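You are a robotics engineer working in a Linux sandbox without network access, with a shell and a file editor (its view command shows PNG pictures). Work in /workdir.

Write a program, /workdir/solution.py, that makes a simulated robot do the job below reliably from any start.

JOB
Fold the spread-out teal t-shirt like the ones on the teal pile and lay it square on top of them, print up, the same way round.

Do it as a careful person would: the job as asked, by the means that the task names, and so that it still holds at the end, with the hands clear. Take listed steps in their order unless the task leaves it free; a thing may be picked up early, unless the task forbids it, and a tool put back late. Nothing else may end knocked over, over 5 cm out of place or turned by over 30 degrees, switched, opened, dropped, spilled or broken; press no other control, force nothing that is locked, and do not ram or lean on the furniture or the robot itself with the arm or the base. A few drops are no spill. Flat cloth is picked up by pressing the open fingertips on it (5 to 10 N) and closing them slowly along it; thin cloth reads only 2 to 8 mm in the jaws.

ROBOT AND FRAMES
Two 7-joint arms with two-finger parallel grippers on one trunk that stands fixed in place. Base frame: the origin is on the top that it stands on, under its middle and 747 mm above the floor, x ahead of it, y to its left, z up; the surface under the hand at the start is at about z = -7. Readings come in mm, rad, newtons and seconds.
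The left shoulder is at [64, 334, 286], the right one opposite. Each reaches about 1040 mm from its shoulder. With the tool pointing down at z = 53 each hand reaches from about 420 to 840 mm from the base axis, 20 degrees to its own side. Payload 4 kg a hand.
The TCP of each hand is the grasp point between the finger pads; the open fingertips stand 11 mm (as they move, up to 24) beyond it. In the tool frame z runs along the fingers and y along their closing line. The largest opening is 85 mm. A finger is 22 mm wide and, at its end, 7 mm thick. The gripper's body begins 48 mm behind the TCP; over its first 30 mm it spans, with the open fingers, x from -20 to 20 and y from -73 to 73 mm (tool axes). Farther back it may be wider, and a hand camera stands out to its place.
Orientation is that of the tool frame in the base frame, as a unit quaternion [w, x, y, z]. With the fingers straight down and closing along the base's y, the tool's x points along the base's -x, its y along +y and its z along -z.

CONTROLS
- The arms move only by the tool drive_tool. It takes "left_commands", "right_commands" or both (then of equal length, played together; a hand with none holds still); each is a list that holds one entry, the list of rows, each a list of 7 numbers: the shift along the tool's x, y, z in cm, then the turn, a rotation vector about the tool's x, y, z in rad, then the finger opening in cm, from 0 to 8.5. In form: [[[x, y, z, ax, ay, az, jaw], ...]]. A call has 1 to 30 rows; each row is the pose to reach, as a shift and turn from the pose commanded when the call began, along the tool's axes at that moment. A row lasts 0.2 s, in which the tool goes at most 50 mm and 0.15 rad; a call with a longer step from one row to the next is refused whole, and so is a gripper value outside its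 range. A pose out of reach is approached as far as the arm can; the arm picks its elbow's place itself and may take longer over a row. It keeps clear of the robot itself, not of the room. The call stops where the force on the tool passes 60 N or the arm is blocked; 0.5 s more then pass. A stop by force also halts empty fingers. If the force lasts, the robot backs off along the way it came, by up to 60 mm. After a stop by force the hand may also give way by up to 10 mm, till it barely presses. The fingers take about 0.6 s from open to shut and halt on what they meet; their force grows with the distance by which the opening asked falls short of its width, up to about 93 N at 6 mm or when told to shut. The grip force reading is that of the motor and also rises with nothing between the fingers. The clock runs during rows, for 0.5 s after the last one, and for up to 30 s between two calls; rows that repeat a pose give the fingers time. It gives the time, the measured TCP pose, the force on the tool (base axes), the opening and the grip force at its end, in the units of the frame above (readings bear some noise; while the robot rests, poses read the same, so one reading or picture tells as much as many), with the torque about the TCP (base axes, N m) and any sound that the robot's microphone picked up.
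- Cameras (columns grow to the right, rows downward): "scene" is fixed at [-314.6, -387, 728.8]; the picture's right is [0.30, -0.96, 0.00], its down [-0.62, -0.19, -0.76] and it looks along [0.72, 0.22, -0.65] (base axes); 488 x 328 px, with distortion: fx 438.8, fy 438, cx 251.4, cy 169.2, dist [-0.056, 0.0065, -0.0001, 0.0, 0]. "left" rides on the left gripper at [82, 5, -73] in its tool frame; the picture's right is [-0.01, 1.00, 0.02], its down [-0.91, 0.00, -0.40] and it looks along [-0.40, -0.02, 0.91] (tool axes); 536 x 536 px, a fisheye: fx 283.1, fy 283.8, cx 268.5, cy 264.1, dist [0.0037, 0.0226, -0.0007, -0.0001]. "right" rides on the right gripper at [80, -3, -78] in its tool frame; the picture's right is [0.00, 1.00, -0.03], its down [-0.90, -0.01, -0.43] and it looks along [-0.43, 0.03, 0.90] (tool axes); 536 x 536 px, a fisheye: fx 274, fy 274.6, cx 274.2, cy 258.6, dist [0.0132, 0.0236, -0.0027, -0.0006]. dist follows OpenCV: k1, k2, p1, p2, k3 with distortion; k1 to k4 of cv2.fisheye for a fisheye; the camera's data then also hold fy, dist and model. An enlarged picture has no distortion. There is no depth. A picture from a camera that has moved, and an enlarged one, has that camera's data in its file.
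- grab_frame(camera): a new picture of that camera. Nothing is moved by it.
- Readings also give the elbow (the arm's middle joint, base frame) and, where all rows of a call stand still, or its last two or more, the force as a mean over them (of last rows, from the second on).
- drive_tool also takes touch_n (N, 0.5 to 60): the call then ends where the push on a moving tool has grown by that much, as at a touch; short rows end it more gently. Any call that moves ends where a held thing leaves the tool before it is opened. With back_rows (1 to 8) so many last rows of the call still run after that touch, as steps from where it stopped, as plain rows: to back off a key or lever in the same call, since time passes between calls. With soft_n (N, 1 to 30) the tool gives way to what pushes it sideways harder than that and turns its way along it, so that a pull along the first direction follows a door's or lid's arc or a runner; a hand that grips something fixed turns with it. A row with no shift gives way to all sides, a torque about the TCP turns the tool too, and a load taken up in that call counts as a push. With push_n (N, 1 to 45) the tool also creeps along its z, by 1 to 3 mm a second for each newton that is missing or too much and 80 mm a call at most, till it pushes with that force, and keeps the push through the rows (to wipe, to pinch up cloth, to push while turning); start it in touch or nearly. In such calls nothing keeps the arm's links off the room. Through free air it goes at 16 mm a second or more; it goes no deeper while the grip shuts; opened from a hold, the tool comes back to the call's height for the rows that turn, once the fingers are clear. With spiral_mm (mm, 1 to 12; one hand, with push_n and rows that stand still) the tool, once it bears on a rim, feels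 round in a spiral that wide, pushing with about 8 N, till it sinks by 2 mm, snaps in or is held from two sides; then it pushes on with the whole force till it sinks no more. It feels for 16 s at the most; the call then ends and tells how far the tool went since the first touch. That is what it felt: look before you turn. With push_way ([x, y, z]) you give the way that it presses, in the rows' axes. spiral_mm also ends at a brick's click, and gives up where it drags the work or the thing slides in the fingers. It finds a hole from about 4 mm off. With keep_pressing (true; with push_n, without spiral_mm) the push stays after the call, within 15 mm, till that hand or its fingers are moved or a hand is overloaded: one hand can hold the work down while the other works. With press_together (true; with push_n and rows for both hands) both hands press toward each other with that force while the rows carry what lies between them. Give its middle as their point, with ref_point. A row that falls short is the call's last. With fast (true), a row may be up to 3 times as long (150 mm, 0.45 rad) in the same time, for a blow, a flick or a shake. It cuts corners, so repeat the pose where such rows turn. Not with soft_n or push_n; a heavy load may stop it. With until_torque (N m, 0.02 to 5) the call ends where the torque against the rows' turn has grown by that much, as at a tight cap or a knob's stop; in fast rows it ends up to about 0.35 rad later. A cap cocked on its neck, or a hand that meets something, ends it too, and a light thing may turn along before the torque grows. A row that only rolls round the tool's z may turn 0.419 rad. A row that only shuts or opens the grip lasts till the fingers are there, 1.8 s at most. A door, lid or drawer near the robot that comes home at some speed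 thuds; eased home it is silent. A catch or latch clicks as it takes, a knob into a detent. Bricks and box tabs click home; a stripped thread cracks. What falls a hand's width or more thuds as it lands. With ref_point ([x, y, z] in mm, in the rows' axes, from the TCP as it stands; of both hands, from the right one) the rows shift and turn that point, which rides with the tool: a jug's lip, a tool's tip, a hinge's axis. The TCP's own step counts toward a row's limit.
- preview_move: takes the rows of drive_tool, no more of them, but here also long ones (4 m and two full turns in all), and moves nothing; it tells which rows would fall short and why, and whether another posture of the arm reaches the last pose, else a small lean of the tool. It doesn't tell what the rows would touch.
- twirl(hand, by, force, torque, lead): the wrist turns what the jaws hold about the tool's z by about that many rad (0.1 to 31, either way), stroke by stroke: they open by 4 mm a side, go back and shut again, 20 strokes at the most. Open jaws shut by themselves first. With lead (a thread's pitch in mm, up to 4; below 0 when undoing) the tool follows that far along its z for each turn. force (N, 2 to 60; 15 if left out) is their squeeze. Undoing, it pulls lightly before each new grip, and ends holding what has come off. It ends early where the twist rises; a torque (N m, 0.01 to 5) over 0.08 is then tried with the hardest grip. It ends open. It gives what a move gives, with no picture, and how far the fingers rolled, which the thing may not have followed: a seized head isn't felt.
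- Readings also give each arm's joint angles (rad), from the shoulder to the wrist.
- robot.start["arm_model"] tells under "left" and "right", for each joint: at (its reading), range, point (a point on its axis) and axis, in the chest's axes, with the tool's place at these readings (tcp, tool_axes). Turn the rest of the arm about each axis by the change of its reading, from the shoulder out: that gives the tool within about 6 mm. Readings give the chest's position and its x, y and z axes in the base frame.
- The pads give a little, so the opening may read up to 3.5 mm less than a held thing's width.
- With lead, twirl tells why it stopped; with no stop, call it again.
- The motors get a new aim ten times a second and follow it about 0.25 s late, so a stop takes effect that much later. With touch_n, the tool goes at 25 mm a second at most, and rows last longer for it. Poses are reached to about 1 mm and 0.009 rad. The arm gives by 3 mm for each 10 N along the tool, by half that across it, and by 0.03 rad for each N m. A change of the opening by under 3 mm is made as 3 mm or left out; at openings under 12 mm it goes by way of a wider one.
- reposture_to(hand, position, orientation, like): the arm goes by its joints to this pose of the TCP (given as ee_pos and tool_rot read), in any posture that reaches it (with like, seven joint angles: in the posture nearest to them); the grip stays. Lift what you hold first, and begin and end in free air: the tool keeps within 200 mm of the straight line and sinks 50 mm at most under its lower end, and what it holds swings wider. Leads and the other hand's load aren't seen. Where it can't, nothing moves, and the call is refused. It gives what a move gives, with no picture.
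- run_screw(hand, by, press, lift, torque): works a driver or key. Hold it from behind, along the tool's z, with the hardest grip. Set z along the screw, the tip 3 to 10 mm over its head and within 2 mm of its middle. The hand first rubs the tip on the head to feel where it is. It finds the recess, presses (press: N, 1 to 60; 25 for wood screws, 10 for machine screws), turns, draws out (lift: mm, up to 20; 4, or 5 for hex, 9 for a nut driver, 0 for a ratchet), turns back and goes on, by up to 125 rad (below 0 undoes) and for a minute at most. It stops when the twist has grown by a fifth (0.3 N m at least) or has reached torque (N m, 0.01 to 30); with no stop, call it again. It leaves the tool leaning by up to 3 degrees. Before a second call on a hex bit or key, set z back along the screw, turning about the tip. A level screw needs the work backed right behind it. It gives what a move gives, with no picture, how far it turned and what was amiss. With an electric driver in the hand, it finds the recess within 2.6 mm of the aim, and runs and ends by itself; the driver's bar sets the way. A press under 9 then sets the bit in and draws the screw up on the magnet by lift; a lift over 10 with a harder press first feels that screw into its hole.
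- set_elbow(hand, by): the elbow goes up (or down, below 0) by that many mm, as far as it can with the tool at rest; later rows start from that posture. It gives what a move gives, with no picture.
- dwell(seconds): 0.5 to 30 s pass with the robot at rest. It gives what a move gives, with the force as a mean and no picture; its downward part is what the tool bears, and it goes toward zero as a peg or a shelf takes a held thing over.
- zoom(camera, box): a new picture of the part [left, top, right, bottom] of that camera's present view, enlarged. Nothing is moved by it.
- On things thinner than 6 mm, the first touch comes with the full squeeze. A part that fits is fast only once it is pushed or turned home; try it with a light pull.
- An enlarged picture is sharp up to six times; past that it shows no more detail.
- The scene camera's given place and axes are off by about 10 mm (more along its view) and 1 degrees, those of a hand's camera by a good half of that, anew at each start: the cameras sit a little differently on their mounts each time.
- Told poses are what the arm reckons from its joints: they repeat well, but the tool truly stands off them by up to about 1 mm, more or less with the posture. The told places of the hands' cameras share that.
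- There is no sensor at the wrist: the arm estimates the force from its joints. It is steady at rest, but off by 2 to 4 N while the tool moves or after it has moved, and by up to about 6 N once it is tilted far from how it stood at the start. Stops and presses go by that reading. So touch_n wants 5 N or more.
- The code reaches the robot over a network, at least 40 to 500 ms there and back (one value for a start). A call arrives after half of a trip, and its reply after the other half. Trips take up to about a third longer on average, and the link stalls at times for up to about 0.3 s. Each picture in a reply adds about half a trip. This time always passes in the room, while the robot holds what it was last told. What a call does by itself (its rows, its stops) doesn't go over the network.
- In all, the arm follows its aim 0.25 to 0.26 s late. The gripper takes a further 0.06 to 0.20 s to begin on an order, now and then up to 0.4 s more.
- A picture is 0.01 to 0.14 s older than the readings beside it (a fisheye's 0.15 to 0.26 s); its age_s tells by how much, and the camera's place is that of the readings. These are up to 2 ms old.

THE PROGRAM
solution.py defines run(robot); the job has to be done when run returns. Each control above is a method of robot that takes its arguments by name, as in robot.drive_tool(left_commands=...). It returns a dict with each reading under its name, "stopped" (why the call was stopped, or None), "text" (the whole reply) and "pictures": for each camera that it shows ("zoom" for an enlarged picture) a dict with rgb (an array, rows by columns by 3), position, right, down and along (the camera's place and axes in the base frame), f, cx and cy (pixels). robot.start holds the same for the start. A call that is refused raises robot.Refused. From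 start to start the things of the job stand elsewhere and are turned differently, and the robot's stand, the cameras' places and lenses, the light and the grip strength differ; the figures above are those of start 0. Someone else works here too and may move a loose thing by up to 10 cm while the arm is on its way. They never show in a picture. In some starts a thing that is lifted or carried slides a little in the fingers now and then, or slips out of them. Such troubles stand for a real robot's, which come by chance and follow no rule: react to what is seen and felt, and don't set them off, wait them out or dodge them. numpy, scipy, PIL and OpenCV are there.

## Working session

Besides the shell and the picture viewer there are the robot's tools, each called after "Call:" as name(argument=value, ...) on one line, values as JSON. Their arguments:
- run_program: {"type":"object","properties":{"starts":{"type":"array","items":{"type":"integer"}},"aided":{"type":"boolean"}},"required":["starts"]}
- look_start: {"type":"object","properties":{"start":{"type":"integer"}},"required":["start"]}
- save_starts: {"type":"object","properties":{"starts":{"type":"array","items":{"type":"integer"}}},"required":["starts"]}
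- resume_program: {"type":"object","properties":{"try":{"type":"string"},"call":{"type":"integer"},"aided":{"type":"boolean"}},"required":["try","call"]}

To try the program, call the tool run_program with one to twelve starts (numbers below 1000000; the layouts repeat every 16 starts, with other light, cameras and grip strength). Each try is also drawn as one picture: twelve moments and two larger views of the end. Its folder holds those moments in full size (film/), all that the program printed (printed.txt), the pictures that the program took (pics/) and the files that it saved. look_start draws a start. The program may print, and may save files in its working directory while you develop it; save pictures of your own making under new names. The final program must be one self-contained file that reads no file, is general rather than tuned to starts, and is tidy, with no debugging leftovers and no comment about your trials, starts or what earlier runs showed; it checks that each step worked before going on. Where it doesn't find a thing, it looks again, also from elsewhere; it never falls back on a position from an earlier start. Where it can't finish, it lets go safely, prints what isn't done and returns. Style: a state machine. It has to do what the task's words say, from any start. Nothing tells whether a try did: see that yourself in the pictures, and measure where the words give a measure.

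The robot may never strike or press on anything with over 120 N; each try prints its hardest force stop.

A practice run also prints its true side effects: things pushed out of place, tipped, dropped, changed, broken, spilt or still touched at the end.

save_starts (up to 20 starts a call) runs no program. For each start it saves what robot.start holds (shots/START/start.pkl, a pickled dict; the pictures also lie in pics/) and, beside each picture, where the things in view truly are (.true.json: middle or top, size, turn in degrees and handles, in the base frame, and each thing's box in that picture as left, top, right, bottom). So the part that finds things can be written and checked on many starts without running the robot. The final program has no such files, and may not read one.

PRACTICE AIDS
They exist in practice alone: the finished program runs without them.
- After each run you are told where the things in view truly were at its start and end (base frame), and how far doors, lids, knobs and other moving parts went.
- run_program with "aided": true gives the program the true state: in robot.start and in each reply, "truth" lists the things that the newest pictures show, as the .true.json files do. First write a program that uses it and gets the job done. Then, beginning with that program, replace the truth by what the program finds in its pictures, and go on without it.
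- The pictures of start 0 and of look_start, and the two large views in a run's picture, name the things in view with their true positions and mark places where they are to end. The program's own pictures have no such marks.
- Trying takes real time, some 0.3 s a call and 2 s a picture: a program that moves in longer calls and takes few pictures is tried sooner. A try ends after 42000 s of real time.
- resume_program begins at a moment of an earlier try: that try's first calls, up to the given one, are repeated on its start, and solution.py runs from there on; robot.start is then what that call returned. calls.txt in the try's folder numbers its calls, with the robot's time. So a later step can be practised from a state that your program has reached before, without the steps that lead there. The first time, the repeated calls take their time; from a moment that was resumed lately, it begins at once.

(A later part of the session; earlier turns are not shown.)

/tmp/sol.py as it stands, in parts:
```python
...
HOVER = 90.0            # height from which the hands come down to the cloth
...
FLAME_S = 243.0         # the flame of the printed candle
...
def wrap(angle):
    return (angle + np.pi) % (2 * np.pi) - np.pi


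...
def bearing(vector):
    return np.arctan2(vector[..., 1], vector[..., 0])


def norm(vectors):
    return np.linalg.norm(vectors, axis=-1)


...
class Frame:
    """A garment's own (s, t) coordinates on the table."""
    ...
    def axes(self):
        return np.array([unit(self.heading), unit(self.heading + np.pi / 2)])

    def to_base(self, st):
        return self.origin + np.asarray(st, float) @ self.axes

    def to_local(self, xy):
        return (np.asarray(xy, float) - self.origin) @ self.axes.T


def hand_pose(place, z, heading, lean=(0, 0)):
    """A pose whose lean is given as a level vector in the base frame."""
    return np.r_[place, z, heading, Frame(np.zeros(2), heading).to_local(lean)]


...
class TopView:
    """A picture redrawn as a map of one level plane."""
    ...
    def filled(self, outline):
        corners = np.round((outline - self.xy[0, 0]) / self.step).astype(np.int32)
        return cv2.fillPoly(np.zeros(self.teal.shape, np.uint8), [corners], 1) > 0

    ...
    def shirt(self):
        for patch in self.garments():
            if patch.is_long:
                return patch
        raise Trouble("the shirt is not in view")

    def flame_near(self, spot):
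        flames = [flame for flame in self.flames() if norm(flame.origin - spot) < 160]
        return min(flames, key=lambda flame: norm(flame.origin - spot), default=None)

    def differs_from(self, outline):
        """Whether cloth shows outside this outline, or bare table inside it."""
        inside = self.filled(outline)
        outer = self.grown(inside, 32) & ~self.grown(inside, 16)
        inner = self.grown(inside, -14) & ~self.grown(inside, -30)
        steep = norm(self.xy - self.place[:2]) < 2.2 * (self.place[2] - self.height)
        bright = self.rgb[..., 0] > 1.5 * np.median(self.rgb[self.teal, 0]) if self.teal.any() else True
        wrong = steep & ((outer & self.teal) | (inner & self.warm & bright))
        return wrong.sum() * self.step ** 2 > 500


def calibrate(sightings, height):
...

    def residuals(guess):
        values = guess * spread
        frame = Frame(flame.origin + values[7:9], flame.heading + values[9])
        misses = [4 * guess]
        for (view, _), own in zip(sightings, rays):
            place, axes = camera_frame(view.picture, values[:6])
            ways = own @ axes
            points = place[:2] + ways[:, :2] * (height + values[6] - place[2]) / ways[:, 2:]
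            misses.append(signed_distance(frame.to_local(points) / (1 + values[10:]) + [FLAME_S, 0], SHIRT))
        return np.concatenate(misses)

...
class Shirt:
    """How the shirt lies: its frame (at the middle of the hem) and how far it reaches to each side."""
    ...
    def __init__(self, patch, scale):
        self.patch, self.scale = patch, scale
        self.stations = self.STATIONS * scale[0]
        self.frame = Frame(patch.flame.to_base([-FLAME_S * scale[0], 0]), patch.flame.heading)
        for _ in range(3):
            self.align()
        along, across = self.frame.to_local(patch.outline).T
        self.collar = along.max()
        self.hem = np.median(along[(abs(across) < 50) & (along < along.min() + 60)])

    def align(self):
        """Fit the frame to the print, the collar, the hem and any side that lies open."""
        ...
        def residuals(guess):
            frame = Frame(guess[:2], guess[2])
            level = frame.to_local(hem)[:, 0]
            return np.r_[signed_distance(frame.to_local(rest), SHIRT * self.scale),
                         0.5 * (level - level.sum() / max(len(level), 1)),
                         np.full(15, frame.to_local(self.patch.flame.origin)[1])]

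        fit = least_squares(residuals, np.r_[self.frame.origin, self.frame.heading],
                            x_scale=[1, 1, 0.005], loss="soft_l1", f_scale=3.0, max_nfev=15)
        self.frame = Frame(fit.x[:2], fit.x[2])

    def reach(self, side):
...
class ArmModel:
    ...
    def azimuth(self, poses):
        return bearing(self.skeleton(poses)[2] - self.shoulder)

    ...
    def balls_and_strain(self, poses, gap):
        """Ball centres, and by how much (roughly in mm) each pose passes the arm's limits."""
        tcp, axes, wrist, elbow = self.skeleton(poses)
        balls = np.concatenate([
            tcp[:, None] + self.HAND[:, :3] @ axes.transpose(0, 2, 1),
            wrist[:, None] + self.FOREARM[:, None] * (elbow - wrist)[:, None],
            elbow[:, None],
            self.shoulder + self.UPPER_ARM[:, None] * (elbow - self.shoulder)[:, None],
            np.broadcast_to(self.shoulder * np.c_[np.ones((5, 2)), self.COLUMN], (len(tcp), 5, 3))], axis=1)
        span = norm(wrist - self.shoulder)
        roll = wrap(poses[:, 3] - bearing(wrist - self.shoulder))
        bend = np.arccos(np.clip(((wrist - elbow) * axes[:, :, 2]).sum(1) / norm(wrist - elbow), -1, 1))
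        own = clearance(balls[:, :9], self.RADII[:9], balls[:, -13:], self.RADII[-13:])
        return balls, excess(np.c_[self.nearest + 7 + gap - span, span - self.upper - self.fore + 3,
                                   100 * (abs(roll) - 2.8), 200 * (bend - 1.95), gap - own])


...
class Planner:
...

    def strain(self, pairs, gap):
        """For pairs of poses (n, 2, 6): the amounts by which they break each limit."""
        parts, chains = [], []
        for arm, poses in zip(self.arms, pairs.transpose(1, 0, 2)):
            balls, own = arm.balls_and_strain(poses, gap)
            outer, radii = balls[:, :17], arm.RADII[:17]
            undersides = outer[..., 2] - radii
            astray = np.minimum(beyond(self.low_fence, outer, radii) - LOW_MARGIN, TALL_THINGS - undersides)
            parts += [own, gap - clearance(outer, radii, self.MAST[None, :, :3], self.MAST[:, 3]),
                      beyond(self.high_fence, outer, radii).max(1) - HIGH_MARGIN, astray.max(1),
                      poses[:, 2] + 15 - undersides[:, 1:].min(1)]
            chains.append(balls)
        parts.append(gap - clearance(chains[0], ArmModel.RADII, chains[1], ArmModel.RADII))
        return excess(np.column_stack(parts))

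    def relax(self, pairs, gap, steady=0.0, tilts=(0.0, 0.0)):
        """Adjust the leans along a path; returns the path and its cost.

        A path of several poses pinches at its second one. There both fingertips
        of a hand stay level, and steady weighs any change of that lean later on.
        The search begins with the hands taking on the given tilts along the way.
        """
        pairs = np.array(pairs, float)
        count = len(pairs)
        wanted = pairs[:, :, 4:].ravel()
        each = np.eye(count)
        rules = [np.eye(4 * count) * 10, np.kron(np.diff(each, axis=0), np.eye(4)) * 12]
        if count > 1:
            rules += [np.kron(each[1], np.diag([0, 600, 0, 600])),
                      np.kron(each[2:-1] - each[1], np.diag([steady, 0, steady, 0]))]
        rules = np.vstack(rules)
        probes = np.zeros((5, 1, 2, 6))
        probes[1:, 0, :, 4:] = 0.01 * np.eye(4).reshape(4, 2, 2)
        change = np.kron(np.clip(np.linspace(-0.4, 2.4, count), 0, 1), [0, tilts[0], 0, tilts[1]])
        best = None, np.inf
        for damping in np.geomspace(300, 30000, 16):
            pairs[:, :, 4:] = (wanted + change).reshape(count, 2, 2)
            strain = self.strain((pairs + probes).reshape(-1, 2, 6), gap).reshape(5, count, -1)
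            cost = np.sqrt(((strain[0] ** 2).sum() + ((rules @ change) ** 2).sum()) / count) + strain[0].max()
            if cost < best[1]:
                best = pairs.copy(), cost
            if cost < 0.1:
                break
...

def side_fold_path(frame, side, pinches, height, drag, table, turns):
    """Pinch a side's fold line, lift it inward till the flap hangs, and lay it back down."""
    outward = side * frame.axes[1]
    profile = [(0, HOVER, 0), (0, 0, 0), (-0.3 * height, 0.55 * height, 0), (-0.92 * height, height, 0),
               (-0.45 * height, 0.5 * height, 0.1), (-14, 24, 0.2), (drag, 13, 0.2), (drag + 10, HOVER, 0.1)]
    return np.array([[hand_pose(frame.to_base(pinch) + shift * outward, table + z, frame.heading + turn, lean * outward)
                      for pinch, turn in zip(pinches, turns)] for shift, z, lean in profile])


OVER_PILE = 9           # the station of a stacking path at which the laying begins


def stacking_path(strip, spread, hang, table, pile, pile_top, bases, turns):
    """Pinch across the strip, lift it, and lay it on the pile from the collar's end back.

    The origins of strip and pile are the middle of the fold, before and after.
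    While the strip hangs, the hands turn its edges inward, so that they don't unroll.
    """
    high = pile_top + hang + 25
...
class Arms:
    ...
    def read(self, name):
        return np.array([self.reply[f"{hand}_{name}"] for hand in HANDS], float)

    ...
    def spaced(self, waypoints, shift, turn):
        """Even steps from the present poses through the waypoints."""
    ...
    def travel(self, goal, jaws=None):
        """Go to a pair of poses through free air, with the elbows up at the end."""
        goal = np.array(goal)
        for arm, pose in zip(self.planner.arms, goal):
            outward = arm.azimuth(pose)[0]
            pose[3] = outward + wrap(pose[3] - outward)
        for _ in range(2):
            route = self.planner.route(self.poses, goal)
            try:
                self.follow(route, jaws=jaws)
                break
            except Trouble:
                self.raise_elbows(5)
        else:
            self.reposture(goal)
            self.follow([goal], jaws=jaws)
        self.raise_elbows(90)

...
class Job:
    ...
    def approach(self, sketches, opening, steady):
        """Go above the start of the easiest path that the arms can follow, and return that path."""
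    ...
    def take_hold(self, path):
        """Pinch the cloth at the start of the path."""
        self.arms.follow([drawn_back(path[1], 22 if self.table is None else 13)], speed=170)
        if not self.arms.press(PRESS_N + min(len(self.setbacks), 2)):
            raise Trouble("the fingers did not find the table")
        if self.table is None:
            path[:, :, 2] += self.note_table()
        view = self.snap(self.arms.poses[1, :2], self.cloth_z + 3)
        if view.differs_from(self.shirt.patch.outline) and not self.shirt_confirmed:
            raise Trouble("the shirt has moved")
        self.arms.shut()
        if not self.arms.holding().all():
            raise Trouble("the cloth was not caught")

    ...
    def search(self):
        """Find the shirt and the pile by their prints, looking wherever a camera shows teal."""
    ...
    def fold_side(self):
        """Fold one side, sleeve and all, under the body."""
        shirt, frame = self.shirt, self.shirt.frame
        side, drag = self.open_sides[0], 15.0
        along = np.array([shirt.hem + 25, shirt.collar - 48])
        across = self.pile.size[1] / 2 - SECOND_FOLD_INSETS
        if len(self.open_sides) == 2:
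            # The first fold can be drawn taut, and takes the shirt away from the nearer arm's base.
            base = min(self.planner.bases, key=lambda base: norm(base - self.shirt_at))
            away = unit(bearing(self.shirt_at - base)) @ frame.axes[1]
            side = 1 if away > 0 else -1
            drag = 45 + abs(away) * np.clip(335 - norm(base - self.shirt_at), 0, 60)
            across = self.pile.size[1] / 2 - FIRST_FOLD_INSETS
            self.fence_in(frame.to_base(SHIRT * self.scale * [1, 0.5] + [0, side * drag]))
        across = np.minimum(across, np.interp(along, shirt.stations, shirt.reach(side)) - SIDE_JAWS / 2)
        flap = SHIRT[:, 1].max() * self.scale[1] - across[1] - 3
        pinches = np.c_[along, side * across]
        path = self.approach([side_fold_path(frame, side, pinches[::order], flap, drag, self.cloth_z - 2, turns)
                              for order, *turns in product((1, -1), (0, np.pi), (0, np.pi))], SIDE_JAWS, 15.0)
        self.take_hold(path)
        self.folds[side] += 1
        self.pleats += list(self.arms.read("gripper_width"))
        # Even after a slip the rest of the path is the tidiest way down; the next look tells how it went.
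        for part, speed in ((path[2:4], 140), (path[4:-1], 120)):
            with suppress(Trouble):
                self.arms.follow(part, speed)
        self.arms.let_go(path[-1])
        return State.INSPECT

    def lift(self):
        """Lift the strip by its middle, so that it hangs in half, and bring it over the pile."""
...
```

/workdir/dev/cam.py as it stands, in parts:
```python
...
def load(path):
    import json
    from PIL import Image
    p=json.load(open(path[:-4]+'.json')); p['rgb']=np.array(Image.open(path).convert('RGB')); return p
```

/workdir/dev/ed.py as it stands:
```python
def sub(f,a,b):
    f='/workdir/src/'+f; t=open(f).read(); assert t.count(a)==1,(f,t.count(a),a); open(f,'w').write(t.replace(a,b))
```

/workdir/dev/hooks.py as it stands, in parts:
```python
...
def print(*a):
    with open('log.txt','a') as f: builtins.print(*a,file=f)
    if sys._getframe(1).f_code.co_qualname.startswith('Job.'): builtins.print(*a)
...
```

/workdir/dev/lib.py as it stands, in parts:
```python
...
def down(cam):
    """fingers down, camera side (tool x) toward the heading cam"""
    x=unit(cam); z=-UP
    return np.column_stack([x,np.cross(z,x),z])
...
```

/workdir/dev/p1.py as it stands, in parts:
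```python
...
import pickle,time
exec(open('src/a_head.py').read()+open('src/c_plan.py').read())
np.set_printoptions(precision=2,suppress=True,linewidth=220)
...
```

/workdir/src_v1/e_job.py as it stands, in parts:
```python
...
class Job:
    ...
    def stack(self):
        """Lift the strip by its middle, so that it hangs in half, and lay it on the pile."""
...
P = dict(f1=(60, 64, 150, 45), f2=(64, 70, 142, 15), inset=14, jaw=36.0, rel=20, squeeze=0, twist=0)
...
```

```bash
cd /workdir && python3 - <<'E'
import sys; sys.path.insert(0,'dev')
from ed import sub
sub('c_plan.py','roll = wrap(poses[:, 3] - bearing(wrist - self.shoulder))','roll = poses[:, 3] - bearing(wrist - self.shoulder)')
sub('c_plan.py','''    def strain(self, pairs, gap):''','''    def unwound(self, pairs):
        """A path with whole turns taken off its headings, so that it begins within the wrists' range."""
        pairs = np.array(pairs, float)
        for k, arm in enumerate(self.arms):
            roll = pairs[0, k, 3] - arm.azimuth(pairs[0, k])[0]
            pairs[:, k, 3] += wrap(roll) - roll
        return pairs

    def strain(self, pairs, gap):''')
sub('c_plan.py','''        pairs = np.array(pairs, float)
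        count = len(pairs)''','''        pairs = self.unwound(pairs)
        count = len(pairs)''')
sub('c_plan.py','best = None, np.inf','best = pairs.copy(), np.inf')
sub('d_motion.py','''        goal = np.array(goal)
        for arm, pose in zip(self.planner.arms, goal):
            outward = arm.azimuth(pose)[0]
            pose[3] = outward + wrap(pose[3] - outward)
''','''        goal = self.planner.unwound([goal])[0]
''')
sub('b_vision.py','''        self.frame = Frame(patch.flame.to_base([-FLAME_S * scale[0], 0]), patch.flame.heading)
        for _ in range(3):
            self.align()
        along, across = self.frame.to_local(patch.outline).T
        self.collar = along.max()
        self.hem = np.median(along[(abs(across) < 50) & (along < along.min() + 60)])
''','''        self.frame = self.frame_from_flame(np.zeros(3))
        for _ in range(3):
            self.align()
        along, across = self.frame.to_local(patch.outline).T
        middle = along[abs(across) < 50]
        self.collar = along.max()
        self.hem = np.median(middle[middle < middle.min() + 60])

    def frame_from_flame(self, correction):
        """The frame that the print gives, with a correction in s, t and heading."""
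        flame = Frame(self.patch.flame.origin, self.patch.flame.heading + correction[2])
        return Frame(flame.to_base(correction[:2] - [FLAME_S * self.scale[0], 0]), flame.heading)
''')
sub('b_vision.py','''        def residuals(guess):
            frame = Frame(guess[:2], guess[2])
''','''        def residuals(correction):
            frame = self.frame_from_flame(correction)
''')
sub('b_vision.py','''                         0.5 * (level - level.sum() / max(len(level), 1)),
                         np.full(15, frame.to_local(self.patch.flame.origin)[1])]

        fit = least_squares(residuals, np.r_[self.frame.origin, self.frame.heading],
                            x_scale=[1, 1, 0.005], loss="soft_l1", f_scale=3.0, max_nfev=15)
        self.frame = Frame(fit.x[:2], fit.x[2])
''','''                         0.5 * (level - level.sum() / max(len(level), 1)), np.full(15, correction[1])]

        limits = np.array([30.0, 15.0, 0.25])
        fit = least_squares(residuals, np.zeros(3), bounds=(-limits, limits), x_scale=limits,
                            loss="soft_l1", f_scale=3.0, max_nfev=15)
        self.frame = self.frame_from_flame(fit.x)
''')
sub('b_vision.py','''    def differs_from(self, outline):
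        """Whether cloth shows outside this outline, or bare table inside it."""
        inside = self.filled(outline)
''','''    def differs_from(self, patch):
        """Whether this patch's print shows elsewhere, or cloth outside its outline, or bare table inside it."""
        flame = self.flame_near(patch.flame.origin)
        if flame and norm(flame.origin - patch.flame.origin) > 18:
            return True
        inside = self.filled(patch.outline)
''')
sub('e_job.py','differs_from(self.shirt.patch.outline)','differs_from(self.shirt.patch)')
sub('c_plan.py','''    """Pinch a side's fold line, lift it inward till the flap hangs, and lay it back down."""
    outward = side * frame.axes[1]
    profile = [(0, HOVER, 0), (0, 0, 0), (-0.3 * height, 0.55 * height, 0), (-0.92 * height, height, 0),
               (-0.45 * height, 0.5 * height, 0.1), (-14, 24, 0.2), (drag, 13, 0.2), (drag + 10, HOVER, 0.1)]
    return np.array([[hand_pose(frame.to_base(pinch) + shift * outward, table + z, frame.heading + turn, lean * outward)
                      for pinch, turn in zip(pinches, turns)] for shift, z, lean in profile])
''','''    """Pinch a side's fold line, lift it inward till the flap hangs, and lay it back down.

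    A pinch is given by its s, its t and the height of its lift.
    """
    outward = side * frame.axes[1]
    hands = []
    for (s, t, height), turn in zip(pinches, turns):
        profile = [(0, HOVER, 0), (0, 0, 0), (-0.3 * height, 0.55 * height, 0), (-0.92 * height, height, 0),
                   (-0.45 * height, 0.5 * height, 0.1), (-14, 24, 0.2), (drag, 13, 0.2), (drag + 10, HOVER, 0.1)]
        hands.append([hand_pose(frame.to_base([s, t + side * shift]), table + z, frame.heading + turn, lean * outward)
                      for shift, z, lean in profile])
    path = np.stack(hands, axis=1)
    # The hands keep their distance, since the cloth between them doesn't stretch.
    apart = path[..., :3] - path[..., :3].mean(1, keepdims=True)
    path[..., :3] -= apart * (1 - norm(apart[0, 0]) / norm(apart))[..., None]
    return path
''')
sub('c_plan.py','def side_fold_path(frame, side, pinches, height, drag, table, turns)','def side_fold_path(frame, side, pinches, drag, table, turns)')
sub('e_job.py','''        pinches = np.c_[along, side * across]
        path = self.approach([side_fold_path(frame, side, pinches[::order], flap, drag,''','''        pinches = np.c_[along, side * across, [P['hem'] * flap, flap]]
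        path = self.approach([side_fold_path(frame, side, pinches[::order], drag,''')
sub('e_job.py','self.open_sides[0], 15.0',"self.open_sides[0], P['drag']")
E
cat src/[a-e]_*.py > /tmp/sol.py
cat > /tmp/r.py <<'E'
import pickle,sys,numpy as np
sys.path.insert(0,'/tmp'); import sol
np.set_printoptions(precision=1,suppress=True,linewidth=200)
class Stop(BaseException): pass
class R:
    Refused=KeyError
    def grab_frame(s,camera): return s.start
for n in range(32):
    r=R(); r.start=pickle.load(open(f'shots/{n}/start.pkl','rb')); j=sol.Job(r)
    def f(wp,**k):
        ro=[wp[:,k,3]-j.planner.arms[k].azimuth(wp[:,k]) for k in (0,1)]
        print(n,np.abs(ro).max(1),round(j.planner.strain(wp[3:],15).max()),len(j.arms.spaced(wp,46,.145)),end='; ')
        raise Stop
    j.arms.follow=f
    try: j.search()
    except Stop: pass
E
python3 /tmp/r.py
cat > dev/replay.py <<'E'
"""re-run Shirt fit and the moved check on saved pictures"""
import sys,re,json,glob,cv2,numpy as np
sys.path.insert(0,'/tmp'); import sol
np.set_printoptions(precision=1,suppress=True,linewidth=200)
def pic(f):
    p=json.load(open(f[:-3]+'json')); p['rgb']=cv2.imread(f)[...,::-1]; p['position']=np.array(p['position']); return p
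for d in sys.argv[1:]:
    t=open(d+'/log.txt').read(); m=re.search(r'CAL \[(.*?)\] (\S+) \[(.*?)\]',t); err=np.array(m[1].split(),float); z=float(m[2]); sc=np.array(m[3].split(),float)
    fs=sorted(glob.glob(d+'/pics/*_right.png'))[2:]; st=[f.split('/')[-1][5:-4] for f in sorted(glob.glob(d+'/tv*png'))]
    st.remove('measure_pile'); old=[float(x) for x in re.findall(r'SHIRT \[.*?\] (\S+)',t)]; out=[]; k=0
    for f,s in zip(fs,st):
        if s=='lay': break
        p=pic(f)
        if s=='inspect':
            pa=sol.TopView(p,err,p['position'][:2],z+4*(k>0),420.).shirt(); sh=sol.Shirt(pa,sc); out.append(f'dh{np.degrees(sh.frame.heading)-old[k]:.1f}'); k+=1
        if s in('fold_side','lift'):
            v=sol.TopView(p,err,p['position'][:2],z+3); fl=v.flame_near(pa.flame.origin)
            out.append((f'{sol.norm(fl.origin-pa.flame.origin):.0f}' if fl else '-')+('!' if v.differs_from(pa) else ''))
    print(d[5:],*out)
E
echo; ls -d runs/02[23]_start* | xargs -P 6 -n 2 python3 dev/replay.py 2>&1 | cut -c1-150 | sort | grep start
```

```text
0 [2.3 2.7] 21 24; 1 [2.4 2.6] 10 18; 2 [2.3 2.5] 36 19; 3 [2.5 3. ] 5 30; 4 [2.4 2.4] 10 24; 5 [2.4 2.8] 4 18; 6 [2.5 2.7] 20 30; 7 [2.3 2.6] 11 18; 8 [2.3 2.7] 0 18; 9 [2.3 2.6] 3 18; 10 [2.8 2.2] 0 30; 11 [2.6 3. ] 3 18; 12 [2.5 2.4] 17 18; 13 [2.6 2.9] 8 36; 14 [2.3 2.5] 0 18; 15 [2.3 2.7] 2 24; 16 [2.3 2.5] 0 24; 17 [2.3 2.6] 0 18; 18 [2.3 2.6] 11 29; 19 [2.6 3.1] 14 18; 20 [2.4 2.8] 32 24; 21 [2.3 2.5] 0 18; 22 [2.3 2.6] 0 18; 23 [2.3 2.7] 1 24; 24 [2.5 2.7] 18 18; 25 [2.3 2.8] 0 18; 26 [2.7 2.3] 0 18; 27 [2.7 3. ] 6 24; 28 [2.3 2.4] 0 18; 29 [2.5 2.8] 11 30; 30 [2.4 2.7] 11 18; 31 [2.3 2.7] 14 24; 
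022_start24 dh0.0 - dh0.0 - dh0.0 -
022_start39 dh0.1 - dh-0.0 4 dh-0.1 -
022_start48 dh-0.0 - dh-0.0 - dh-0.4 -
022_start49 dh0.0 - dh0.1 - dh0.1 -
022_start50 dh0.0 - dh-0.0 - dh0.0 -
022_start51 dh0.1 - dh0.0 - dh-0.1 -
022_start52 dh-0.0 - dh-0.1 - dh-0.2 -
022_start53 dh-0.0 - dh-0.1 - dh0.1 -
022_start54 dh-0.0 - dh0.0 - dh-0.3 -
022_start57 dh-0.0 - dh-0.0 - dh-0.2 -
022_start58 dh0.1 - dh-0.1 - dh-0.0 8
022_start59 dh0.0 - dh-0.0 - dh0.0 -
023_start0 dh0.0 - dh0.0 - dh-0.1 - dh-0.1 -
023_start1 dh0.0 - dh0.0 - dh-0.0 30!
023_start11 dh-0.0 - dh-0.1 - dh-0.2 - dh-0.4 -
023_start12 dh0.0 - dh-0.0 - dh0.0 -
023_start3 dh-0.0 - dh0.0 - dh0.0 dh-0.0 dh0.2 dh-0.2
023_start5 dh0.0 - dh-2.3 - dh-0.0 - dh-0.0 - dh-0.1 -
023_start6 dh-0.0 - dh-0.0 - dh7.7
023_start7 dh0.0 - dh0.0 1 dh-0.0 13 dh-0.1 -
```

```bash
cd /workdir && cat src/a_head.py src/b_vision.py
```

```text
"""Fold the spread-out teal t-shirt and lay it on the teal pile.

The shirt stays print up throughout. For each fold both hands pinch the fold
line, lift it until the cloth hangs, and lay it down so that the loose part
trails underneath: first the two sides, then the lower half, which is laid
straight onto the pile.

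Lengths are in mm and angles in rad, in the base frame. A hand's pose is
[x, y, z, heading, pitch, tilt]: the place of its fingertips, the direction of
its camera side, and how far its body leans that way and to the left of it. On
a garment, s runs from the hem to the collar and t to the left of that.
"""
from contextlib import suppress
from dataclasses import dataclass
from enum import Enum, auto
from itertools import product

import cv2
import numpy as np
from scipy.optimize import least_squares
from scipy.spatial import ConvexHull
from scipy.spatial.transform import Rotation

HANDS = ("left", "right")
UP = np.array([0.0, 0.0, 1.0])
TIP = 23.0              # nearly shut fingertips beyond the TCP
OPEN = 85.0
ROW_TIME = 0.2
MAX_ROWS = 30
PRESS_N = 7.0
EMPTY_JAWS = 0.8        # a smaller opening holds no cloth
RELEASE_JAWS = 24.0
SIDE_JAWS = 26.0        # the width of cloth that a pinch gathers for a side fold
STACK_JAWS = 54.0       # and for the last fold, where it has to reach the layer below
STACK_INSET = 15.0      # that pinch's distance from the strip's edge
TWO_LAYERS = 1.55       # a pinch of two layers is at least this many times as thick as one of one
PAT_HEIGHT = 16.0       # of the fingertips over the pile, patting the shirt on it
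PAT_SPOTS = ((10, 0), (-35, 0), (-70, 22), (-70, -22))
FIRST_FOLD_INSETS = np.array([13.0, 11.0])      # fold line within the pile's width, at hem and shoulder
SECOND_FOLD_INSETS = np.array([10.0, 10.0])
MAX_STICK_OUT = 15.0
MAX_MISMATCH = 25.0
MAX_FOLDS = 3           # tries at one side
MAX_REPEATS = 4         # setbacks of one kind
MAX_SETBACKS = 9
LOOK_HEIGHT = 340.0
PILE_LOOK_HEIGHT = 250.0
FARTHEST = 520.0        # garments that both arms can work on lie no farther ahead
HOVER = 90.0            # height from which the hands come down to the cloth
TALL_THINGS = 290.0     # other things on the table end below this
LOW_MARGIN = 110.0      # below that, how far the arms may stray beyond the cloth
HIGH_MARGIN = 95.0      # and anywhere, beyond the cloth and their own bases
WORK_GAPS = (10.0, 18.0, 30.0)  # clearances to try within the robot while it holds cloth
ROUTE_GAP = 40.0        # and while it doesn't

# Half the outline (s, t) of a t-shirt from hem to neck; it is scaled to the one in view.
HALF_SHIRT = np.array([(0, 136), (211, 137), (192, 175), (266, 221), (326, 115),
                       (353, 57), (363, 47), (351, 28), (349, 0)], float)
SHIRT = np.vstack([HALF_SHIRT, HALF_SHIRT[-2::-1] * [1, -1]])
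SHIRT_LENGTH = SHIRT[:, 0].max()
FLAME_S = 243.0         # the flame of the printed candle


class Trouble(Exception):
    """A step can't go on as planned."""


# ---------------------------------------------------------------- geometry

def wrap(angle):
    return (angle + np.pi) % (2 * np.pi) - np.pi


def unit(angle):
    return np.array([np.cos(angle), np.sin(angle)])


def bearing(vector):
    return np.arctan2(vector[..., 1], vector[..., 0])


def norm(vectors):
    return np.linalg.norm(vectors, axis=-1)


def excess(values):
    return np.maximum(values, 0.0)


@dataclass
class Frame:
    """A garment's own (s, t) coordinates on the table."""
    origin: np.ndarray
    heading: float

    @property
    def axes(self):
        return np.array([unit(self.heading), unit(self.heading + np.pi / 2)])

    def to_base(self, st):
        return self.origin + np.asarray(st, float) @ self.axes

    def to_local(self, xy):
        return (np.asarray(xy, float) - self.origin) @ self.axes.T


def hand_pose(place, z, heading, lean=(0, 0)):
    """A pose whose lean is given as a level vector in the base frame."""
    return np.r_[place, z, heading, Frame(np.zeros(2), heading).to_local(lean)]


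def tool_frames(poses):
    """TCP positions and tool axes (as columns) of hand poses."""
    poses = np.atleast_2d(poses)
    axes = Rotation.from_euler("ZXY", poses[:, [3, 5, 4]] * [1, -1, 1]).as_matrix() * [1, -1, -1]
    return poses[:, :3] - TIP * axes[:, :, 2], axes


def pose_of(tcp, quaternion):
    axes = Rotation.from_quat(np.roll(quaternion, -1)).as_matrix()
    heading, tilt, pitch = Rotation.from_matrix(axes * [1, -1, -1]).as_euler("ZXY")
    return np.r_[tcp + TIP * axes[:, 2], heading, pitch, -tilt]


def drawn_back(poses, distance):
    """The poses moved back along their own fingers."""
    poses = np.array(poses)
    poses[:, :3] -= distance * tool_frames(poses)[1][:, :, 2]
    return poses


def carried_along(poses, old, new):
    """The poses moved with a frame."""
    poses = np.array(poses)
    poses[..., :2] = new.to_base(old.to_local(poses[..., :2]))
    poses[..., 3] += wrap(new.heading - old.heading)
    return poses


# ---------------------------------------------------------------- seeing

def camera_frame(picture, error):
    """A camera's place and axes (as rows), corrected by a shift and a turn in its own axes."""
    axes = np.array([picture["right"], picture["down"], picture["along"]], float)
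    return picture["position"] + error[:3] @ axes, Rotation.from_rotvec(error[3:]).as_matrix() @ axes


def pixels_of(picture, rays):
    """Columns and rows of rays given in camera axes, and which of them are in the picture."""
    off_axis = norm(rays[..., :2]) + 1e-9
    angle = np.arctan2(off_axis, rays[..., 2])
    if picture["model"] == "fisheye":
        radius, terms = angle, picture["dist"]
    else:
        radius, terms = np.tan(np.minimum(angle, 1.0)), picture["dist"][:2]
    radius = radius * (1 + sum(k * radius ** (2 * n + 2) for n, k in enumerate(terms)))
    columns = picture["cx"] + picture["f"] * radius * rays[..., 0] / off_axis
    rows = picture["cy"] + picture["fy"] * radius * rays[..., 1] / off_axis
    height, width = picture["rgb"].shape[:2]
    seen = (angle < 1.02) & (columns > 1) & (columns < width - 2) & (rows > 1) & (rows < height - 2)
    return columns.astype(np.float32), rows.astype(np.float32), seen


def signed_distance(points, polygon):
    """Distance of points from a closed polygon, signed by the side of the nearest edge."""
    edges = np.roll(polygon, -1, axis=0) - polygon
    offsets = points[:, None] - polygon
    share = np.clip((offsets * edges).sum(2) / (edges ** 2).sum(1), 0, 1)
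    offsets = offsets - share[..., None] * edges
    nearest = norm(offsets).argmin(1)
    offset, edge = offsets[np.arange(len(points)), nearest], edges[nearest]
    return norm(offset) * np.sign(edge[:, 0] * offset[:, 1] - edge[:, 1] * offset[:, 0])


@dataclass
class Patch:
    """A connected piece of teal cloth."""
    outline: np.ndarray
    area: float
    whole: bool
    flame: Frame | None     # at the print's flame, heading for the collar

    @property
    def middle(self):
        return np.array(cv2.minEnclosingCircle(self.outline.astype(np.float32))[0])

    @property
    def is_long(self):
        """Whether it is longer than a shirt that is folded in half."""
        return 2 * norm(self.outline - self.middle).max() > 0.83 * SHIRT_LENGTH


class TopView:
    """A picture redrawn as a map of one level plane."""

    def __init__(self, picture, error, middle, height, radius=330.0, step=1.5):
        self.picture, self.height, self.step = picture, height, step
        ticks = np.arange(-radius, radius, step)
        self.xy = np.dstack(np.meshgrid(middle[0] + ticks, middle[1] + ticks))
        self.place, self.axes = camera_frame(picture, error)
        columns, rows, self.seen = pixels_of(picture, self.rays(self.xy))
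        rgb = cv2.GaussianBlur(picture["rgb"].astype(np.float32), (0, 0), 0.8)
        self.rgb = cv2.remap(rgb, columns, rows, cv2.INTER_LINEAR)
        red, green, blue = cv2.split(self.rgb)
        cool = np.minimum(green, blue)
        tealness = (cool - red) / (cool + red + 12)
        self.teal = self.seen & (tealness > 0.12)
        self.warm = self.seen & (tealness < -0.06)
        self.yellow = self.warm & (green > 0.62 * red) & (green > 1.25 * blue)

    def rays(self, xy):
        """Rays, in camera axes, to points of the plane."""
        return (xy - self.place[:2]) @ self.axes[:, :2].T + (self.height - self.place[2]) * self.axes[:, 2]

    def grown(self, mask, by):
        """A mask grown by a distance, or shrunk where that is negative."""
        size = 2 * round(abs(by) / self.step) + 1
        disc = cv2.getStructuringElement(cv2.MORPH_ELLIPSE, (size, size))
        return (cv2.dilate if by > 0 else cv2.erode)(mask.astype(np.uint8), disc) > 0

    def filled(self, outline):
        corners = np.round((outline - self.xy[0, 0]) / self.step).astype(np.int32)
        return cv2.fillPoly(np.zeros(self.teal.shape, np.uint8), [corners], 1) > 0

    def flames(self):
        """The printed candle flames: yellow spots amid teal, each above its warm-coloured candle."""
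        count, labels, stats, _ = cv2.connectedComponentsWithStats(self.yellow.astype(np.uint8))
        found = []
        for label in range(1, count):
            if not 50 < stats[label, cv2.CC_STAT_AREA] * self.step ** 2 < 700:
                continue
            spot = labels == label
            middle = self.xy[spot].mean(0)
            distance = norm(self.xy - middle)
            candle = self.warm & (distance > 18) & (distance < 42)
            ring = self.grown(spot, 8) & ~self.grown(spot, 4)
            if self.teal[ring].mean() < 0.6 or candle.sum() * self.step ** 2 < 250:
                continue
            flame = Frame(middle, bearing(middle - self.xy[candle].mean(0)))
            long, wide = flame.to_local(self.xy[spot]).std(0)
            if wide < min(long, 6.5):
                found.append(flame)
        return found

    def patches(self):
        """The pieces of teal cloth in view, largest first."""
        cloth = self.grown(self.grown(self.teal, -3), 4.5)
        rim = self.grown(np.pad(~self.seen[1:-1, 1:-1], 1, constant_values=True), 3)
        flames, found = self.flames(), []
        for contour in cv2.findContours(cloth.astype(np.uint8), cv2.RETR_EXTERNAL, cv2.CHAIN_APPROX_NONE)[0]:
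            area = cv2.contourArea(contour) * self.step ** 2
            if area < 2500:
                continue
            columns, rows = contour[:, 0].T
            outline = self.xy[rows, columns]
            hull = cv2.convexHull(outline.astype(np.float32))
            own = [f for f in flames if cv2.pointPolygonTest(hull, tuple(f.origin), False) > 0]
            found.append(Patch(outline, area, not rim[rows, columns].any(), own[0] if own else None))
        return sorted(found, key=lambda patch: -patch.area)

    def garments(self):
        """The patches that show the print."""
        return [patch for patch in self.patches() if patch.flame and patch.area > 12000]

    def shirt(self):
        for patch in self.garments():
            if patch.is_long:
                return patch
        raise Trouble("the shirt is not in view")

    def flame_near(self, spot):
        flames = [flame for flame in self.flames() if norm(flame.origin - spot) < 160]
        return min(flames, key=lambda flame: norm(flame.origin - spot), default=None)

    def differs_from(self, patch):
        """Whether this patch's print shows elsewhere, or cloth outside its outline, or bare table inside it."""
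        flame = self.flame_near(patch.flame.origin)
        if flame and norm(flame.origin - patch.flame.origin) > 18:
            return True
        inside = self.filled(patch.outline)
        outer = self.grown(inside, 32) & ~self.grown(inside, 16)
        inner = self.grown(inside, -14) & ~self.grown(inside, -30)
        steep = norm(self.xy - self.place[:2]) < 2.2 * (self.place[2] - self.height)
        bright = self.rgb[..., 0] > 1.5 * np.median(self.rgb[self.teal, 0]) if self.teal.any() else True
        wrong = steep & ((outer & self.teal) | (inner & self.warm & bright))
        return wrong.sum() * self.step ** 2 > 500


def calibrate(sightings, height):
    """The camera's mounting error and the cloth's height, from several views of the flat shirt."""
    rays = [view.rays(patch.outline[::6]) for view, patch in sightings]
    flame = sightings[0][1].flame
    spread = np.r_[[5.0] * 3, [0.008] * 3, 8.0, 200.0, 200.0, 1.0, 0.2, 0.2]

    def residuals(guess):
        values = guess * spread
        frame = Frame(flame.origin + values[7:9], flame.heading + values[9])
        misses = [4 * guess]
        for (view, _), own in zip(sightings, rays):
            place, axes = camera_frame(view.picture, values[:6])
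            ways = own @ axes
            points = place[:2] + ways[:, :2] * (height + values[6] - place[2]) / ways[:, 2:]
            misses.append(signed_distance(frame.to_local(points) / (1 + values[10:]) + [FLAME_S, 0], SHIRT))
        return np.concatenate(misses)

    fit = least_squares(residuals, np.zeros(len(spread)), loss="soft_l1", f_scale=3.0, max_nfev=25)
    values = fit.x * spread
    misfit = max(np.percentile(abs(fit.fun[len(spread):]), 75), abs(fit.x[:7]).max())
    return values[:6], height + values[6], 1 + values[10:], misfit


class Shirt:
    """How the shirt lies: its frame (at the middle of the hem) and how far it reaches to each side."""

    STATIONS = np.arange(20.0, 321.0, 20.0)

    def __init__(self, patch, scale):
        self.patch, self.scale = patch, scale
        self.stations = self.STATIONS * scale[0]
        self.frame = self.frame_from_flame(np.zeros(3))
        for _ in range(3):
            self.align()
        along, across = self.frame.to_local(patch.outline).T
        middle = along[abs(across) < 50]
        self.collar = along.max()
        self.hem = np.median(middle[middle < middle.min() + 60])

    def frame_from_flame(self, correction):
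        """The frame that the print gives, with a correction in s, t and heading."""
        flame = Frame(self.patch.flame.origin, self.patch.flame.heading + correction[2])
        return Frame(flame.to_base(correction[:2] - [FLAME_S * self.scale[0], 0]), flame.heading)

    def align(self):
        """Fit the frame to the print, the collar, the hem and any side that lies open."""
        along, across = self.frame.to_local(self.patch.outline).T
        use = abs(across) < 52 * self.scale[1]
        for side in (1, -1):
            if self.lies_open(side):
                use |= side * across > 0
        hem = self.patch.outline[use & (along < along.min() + 25) & (abs(across) < 120)][::3]
        rest = self.patch.outline[use & (along > along.min() + 25)][::3]

        def residuals(correction):
            frame = self.frame_from_flame(correction)
            level = frame.to_local(hem)[:, 0]
            return np.r_[signed_distance(frame.to_local(rest), SHIRT * self.scale),
                         0.5 * (level - level.sum() / max(len(level), 1)), np.full(15, correction[1])]

        limits = np.array([30.0, 15.0, 0.25])
        fit = least_squares(residuals, np.zeros(3), bounds=(-limits, limits), x_scale=limits,
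                            loss="soft_l1", f_scale=3.0, max_nfev=15)
        self.frame = self.frame_from_flame(fit.x)

    def reach(self, side):
        """The cloth's extent from the centre line at each station."""
        along, across = self.frame.to_local(self.patch.outline).T
        return np.array([(side * across[abs(along - s) < 5]).max(initial=0) for s in self.stations])

    def lies_open(self, side):
        reach = self.reach(side) / self.scale[1]
        return np.median(reach[:8]) > 110 and reach.max() > 185


@dataclass
class Pile:
    frame: Frame            # at its middle, heading for the collar
    size: np.ndarray        # length and width
    outline: np.ndarray     # in its own frame
    flame: Frame            # in its own frame
    top: float

    @property
    def surroundings(self):
        return self.frame.to_base(1.6 * self.outline)

    def frame_with(self, flame):
        """Its frame, going by where its flame is seen."""
        frame = Frame(flame.origin, self.frame.heading + wrap(flame.heading - self.flame.heading - self.frame.heading))
        return Frame(frame.to_base(-self.flame.origin), frame.heading)


def measure_pile(patch, flame, top):
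    """Square a frame to a pile's print and the two sides of its outline."""
    frame = Frame(patch.middle, flame.heading)
    along, across = frame.to_local(patch.outline).T
    sides = [(abs(along) < 0.6 * along.max()) & (k * across > 0) for k in (1, -1)]
    frame.heading += 0.4 * np.mean([np.polyfit(along[side], across[side], 1)[0] for side in sides])
    low, high = np.percentile(frame.to_local(patch.outline), [1, 99], axis=0)
    frame.origin = frame.to_base((low + high) / 2)
    flame = Frame(frame.to_local(flame.origin), flame.heading - frame.heading)
    return Pile(frame, high - low, frame.to_local(patch.outline), flame, top)


def crossing(views, points):
    """The place nearest to the views' lines of sight through points of their planes."""
    across = []
    for view, point in zip(views, points):
        way = np.r_[point, view.height] - view.place
        across.append(np.eye(3) - np.outer(way, way) / (way @ way))
    return np.linalg.solve(sum(across), sum(a @ view.place for a, view in zip(across, views)))
```

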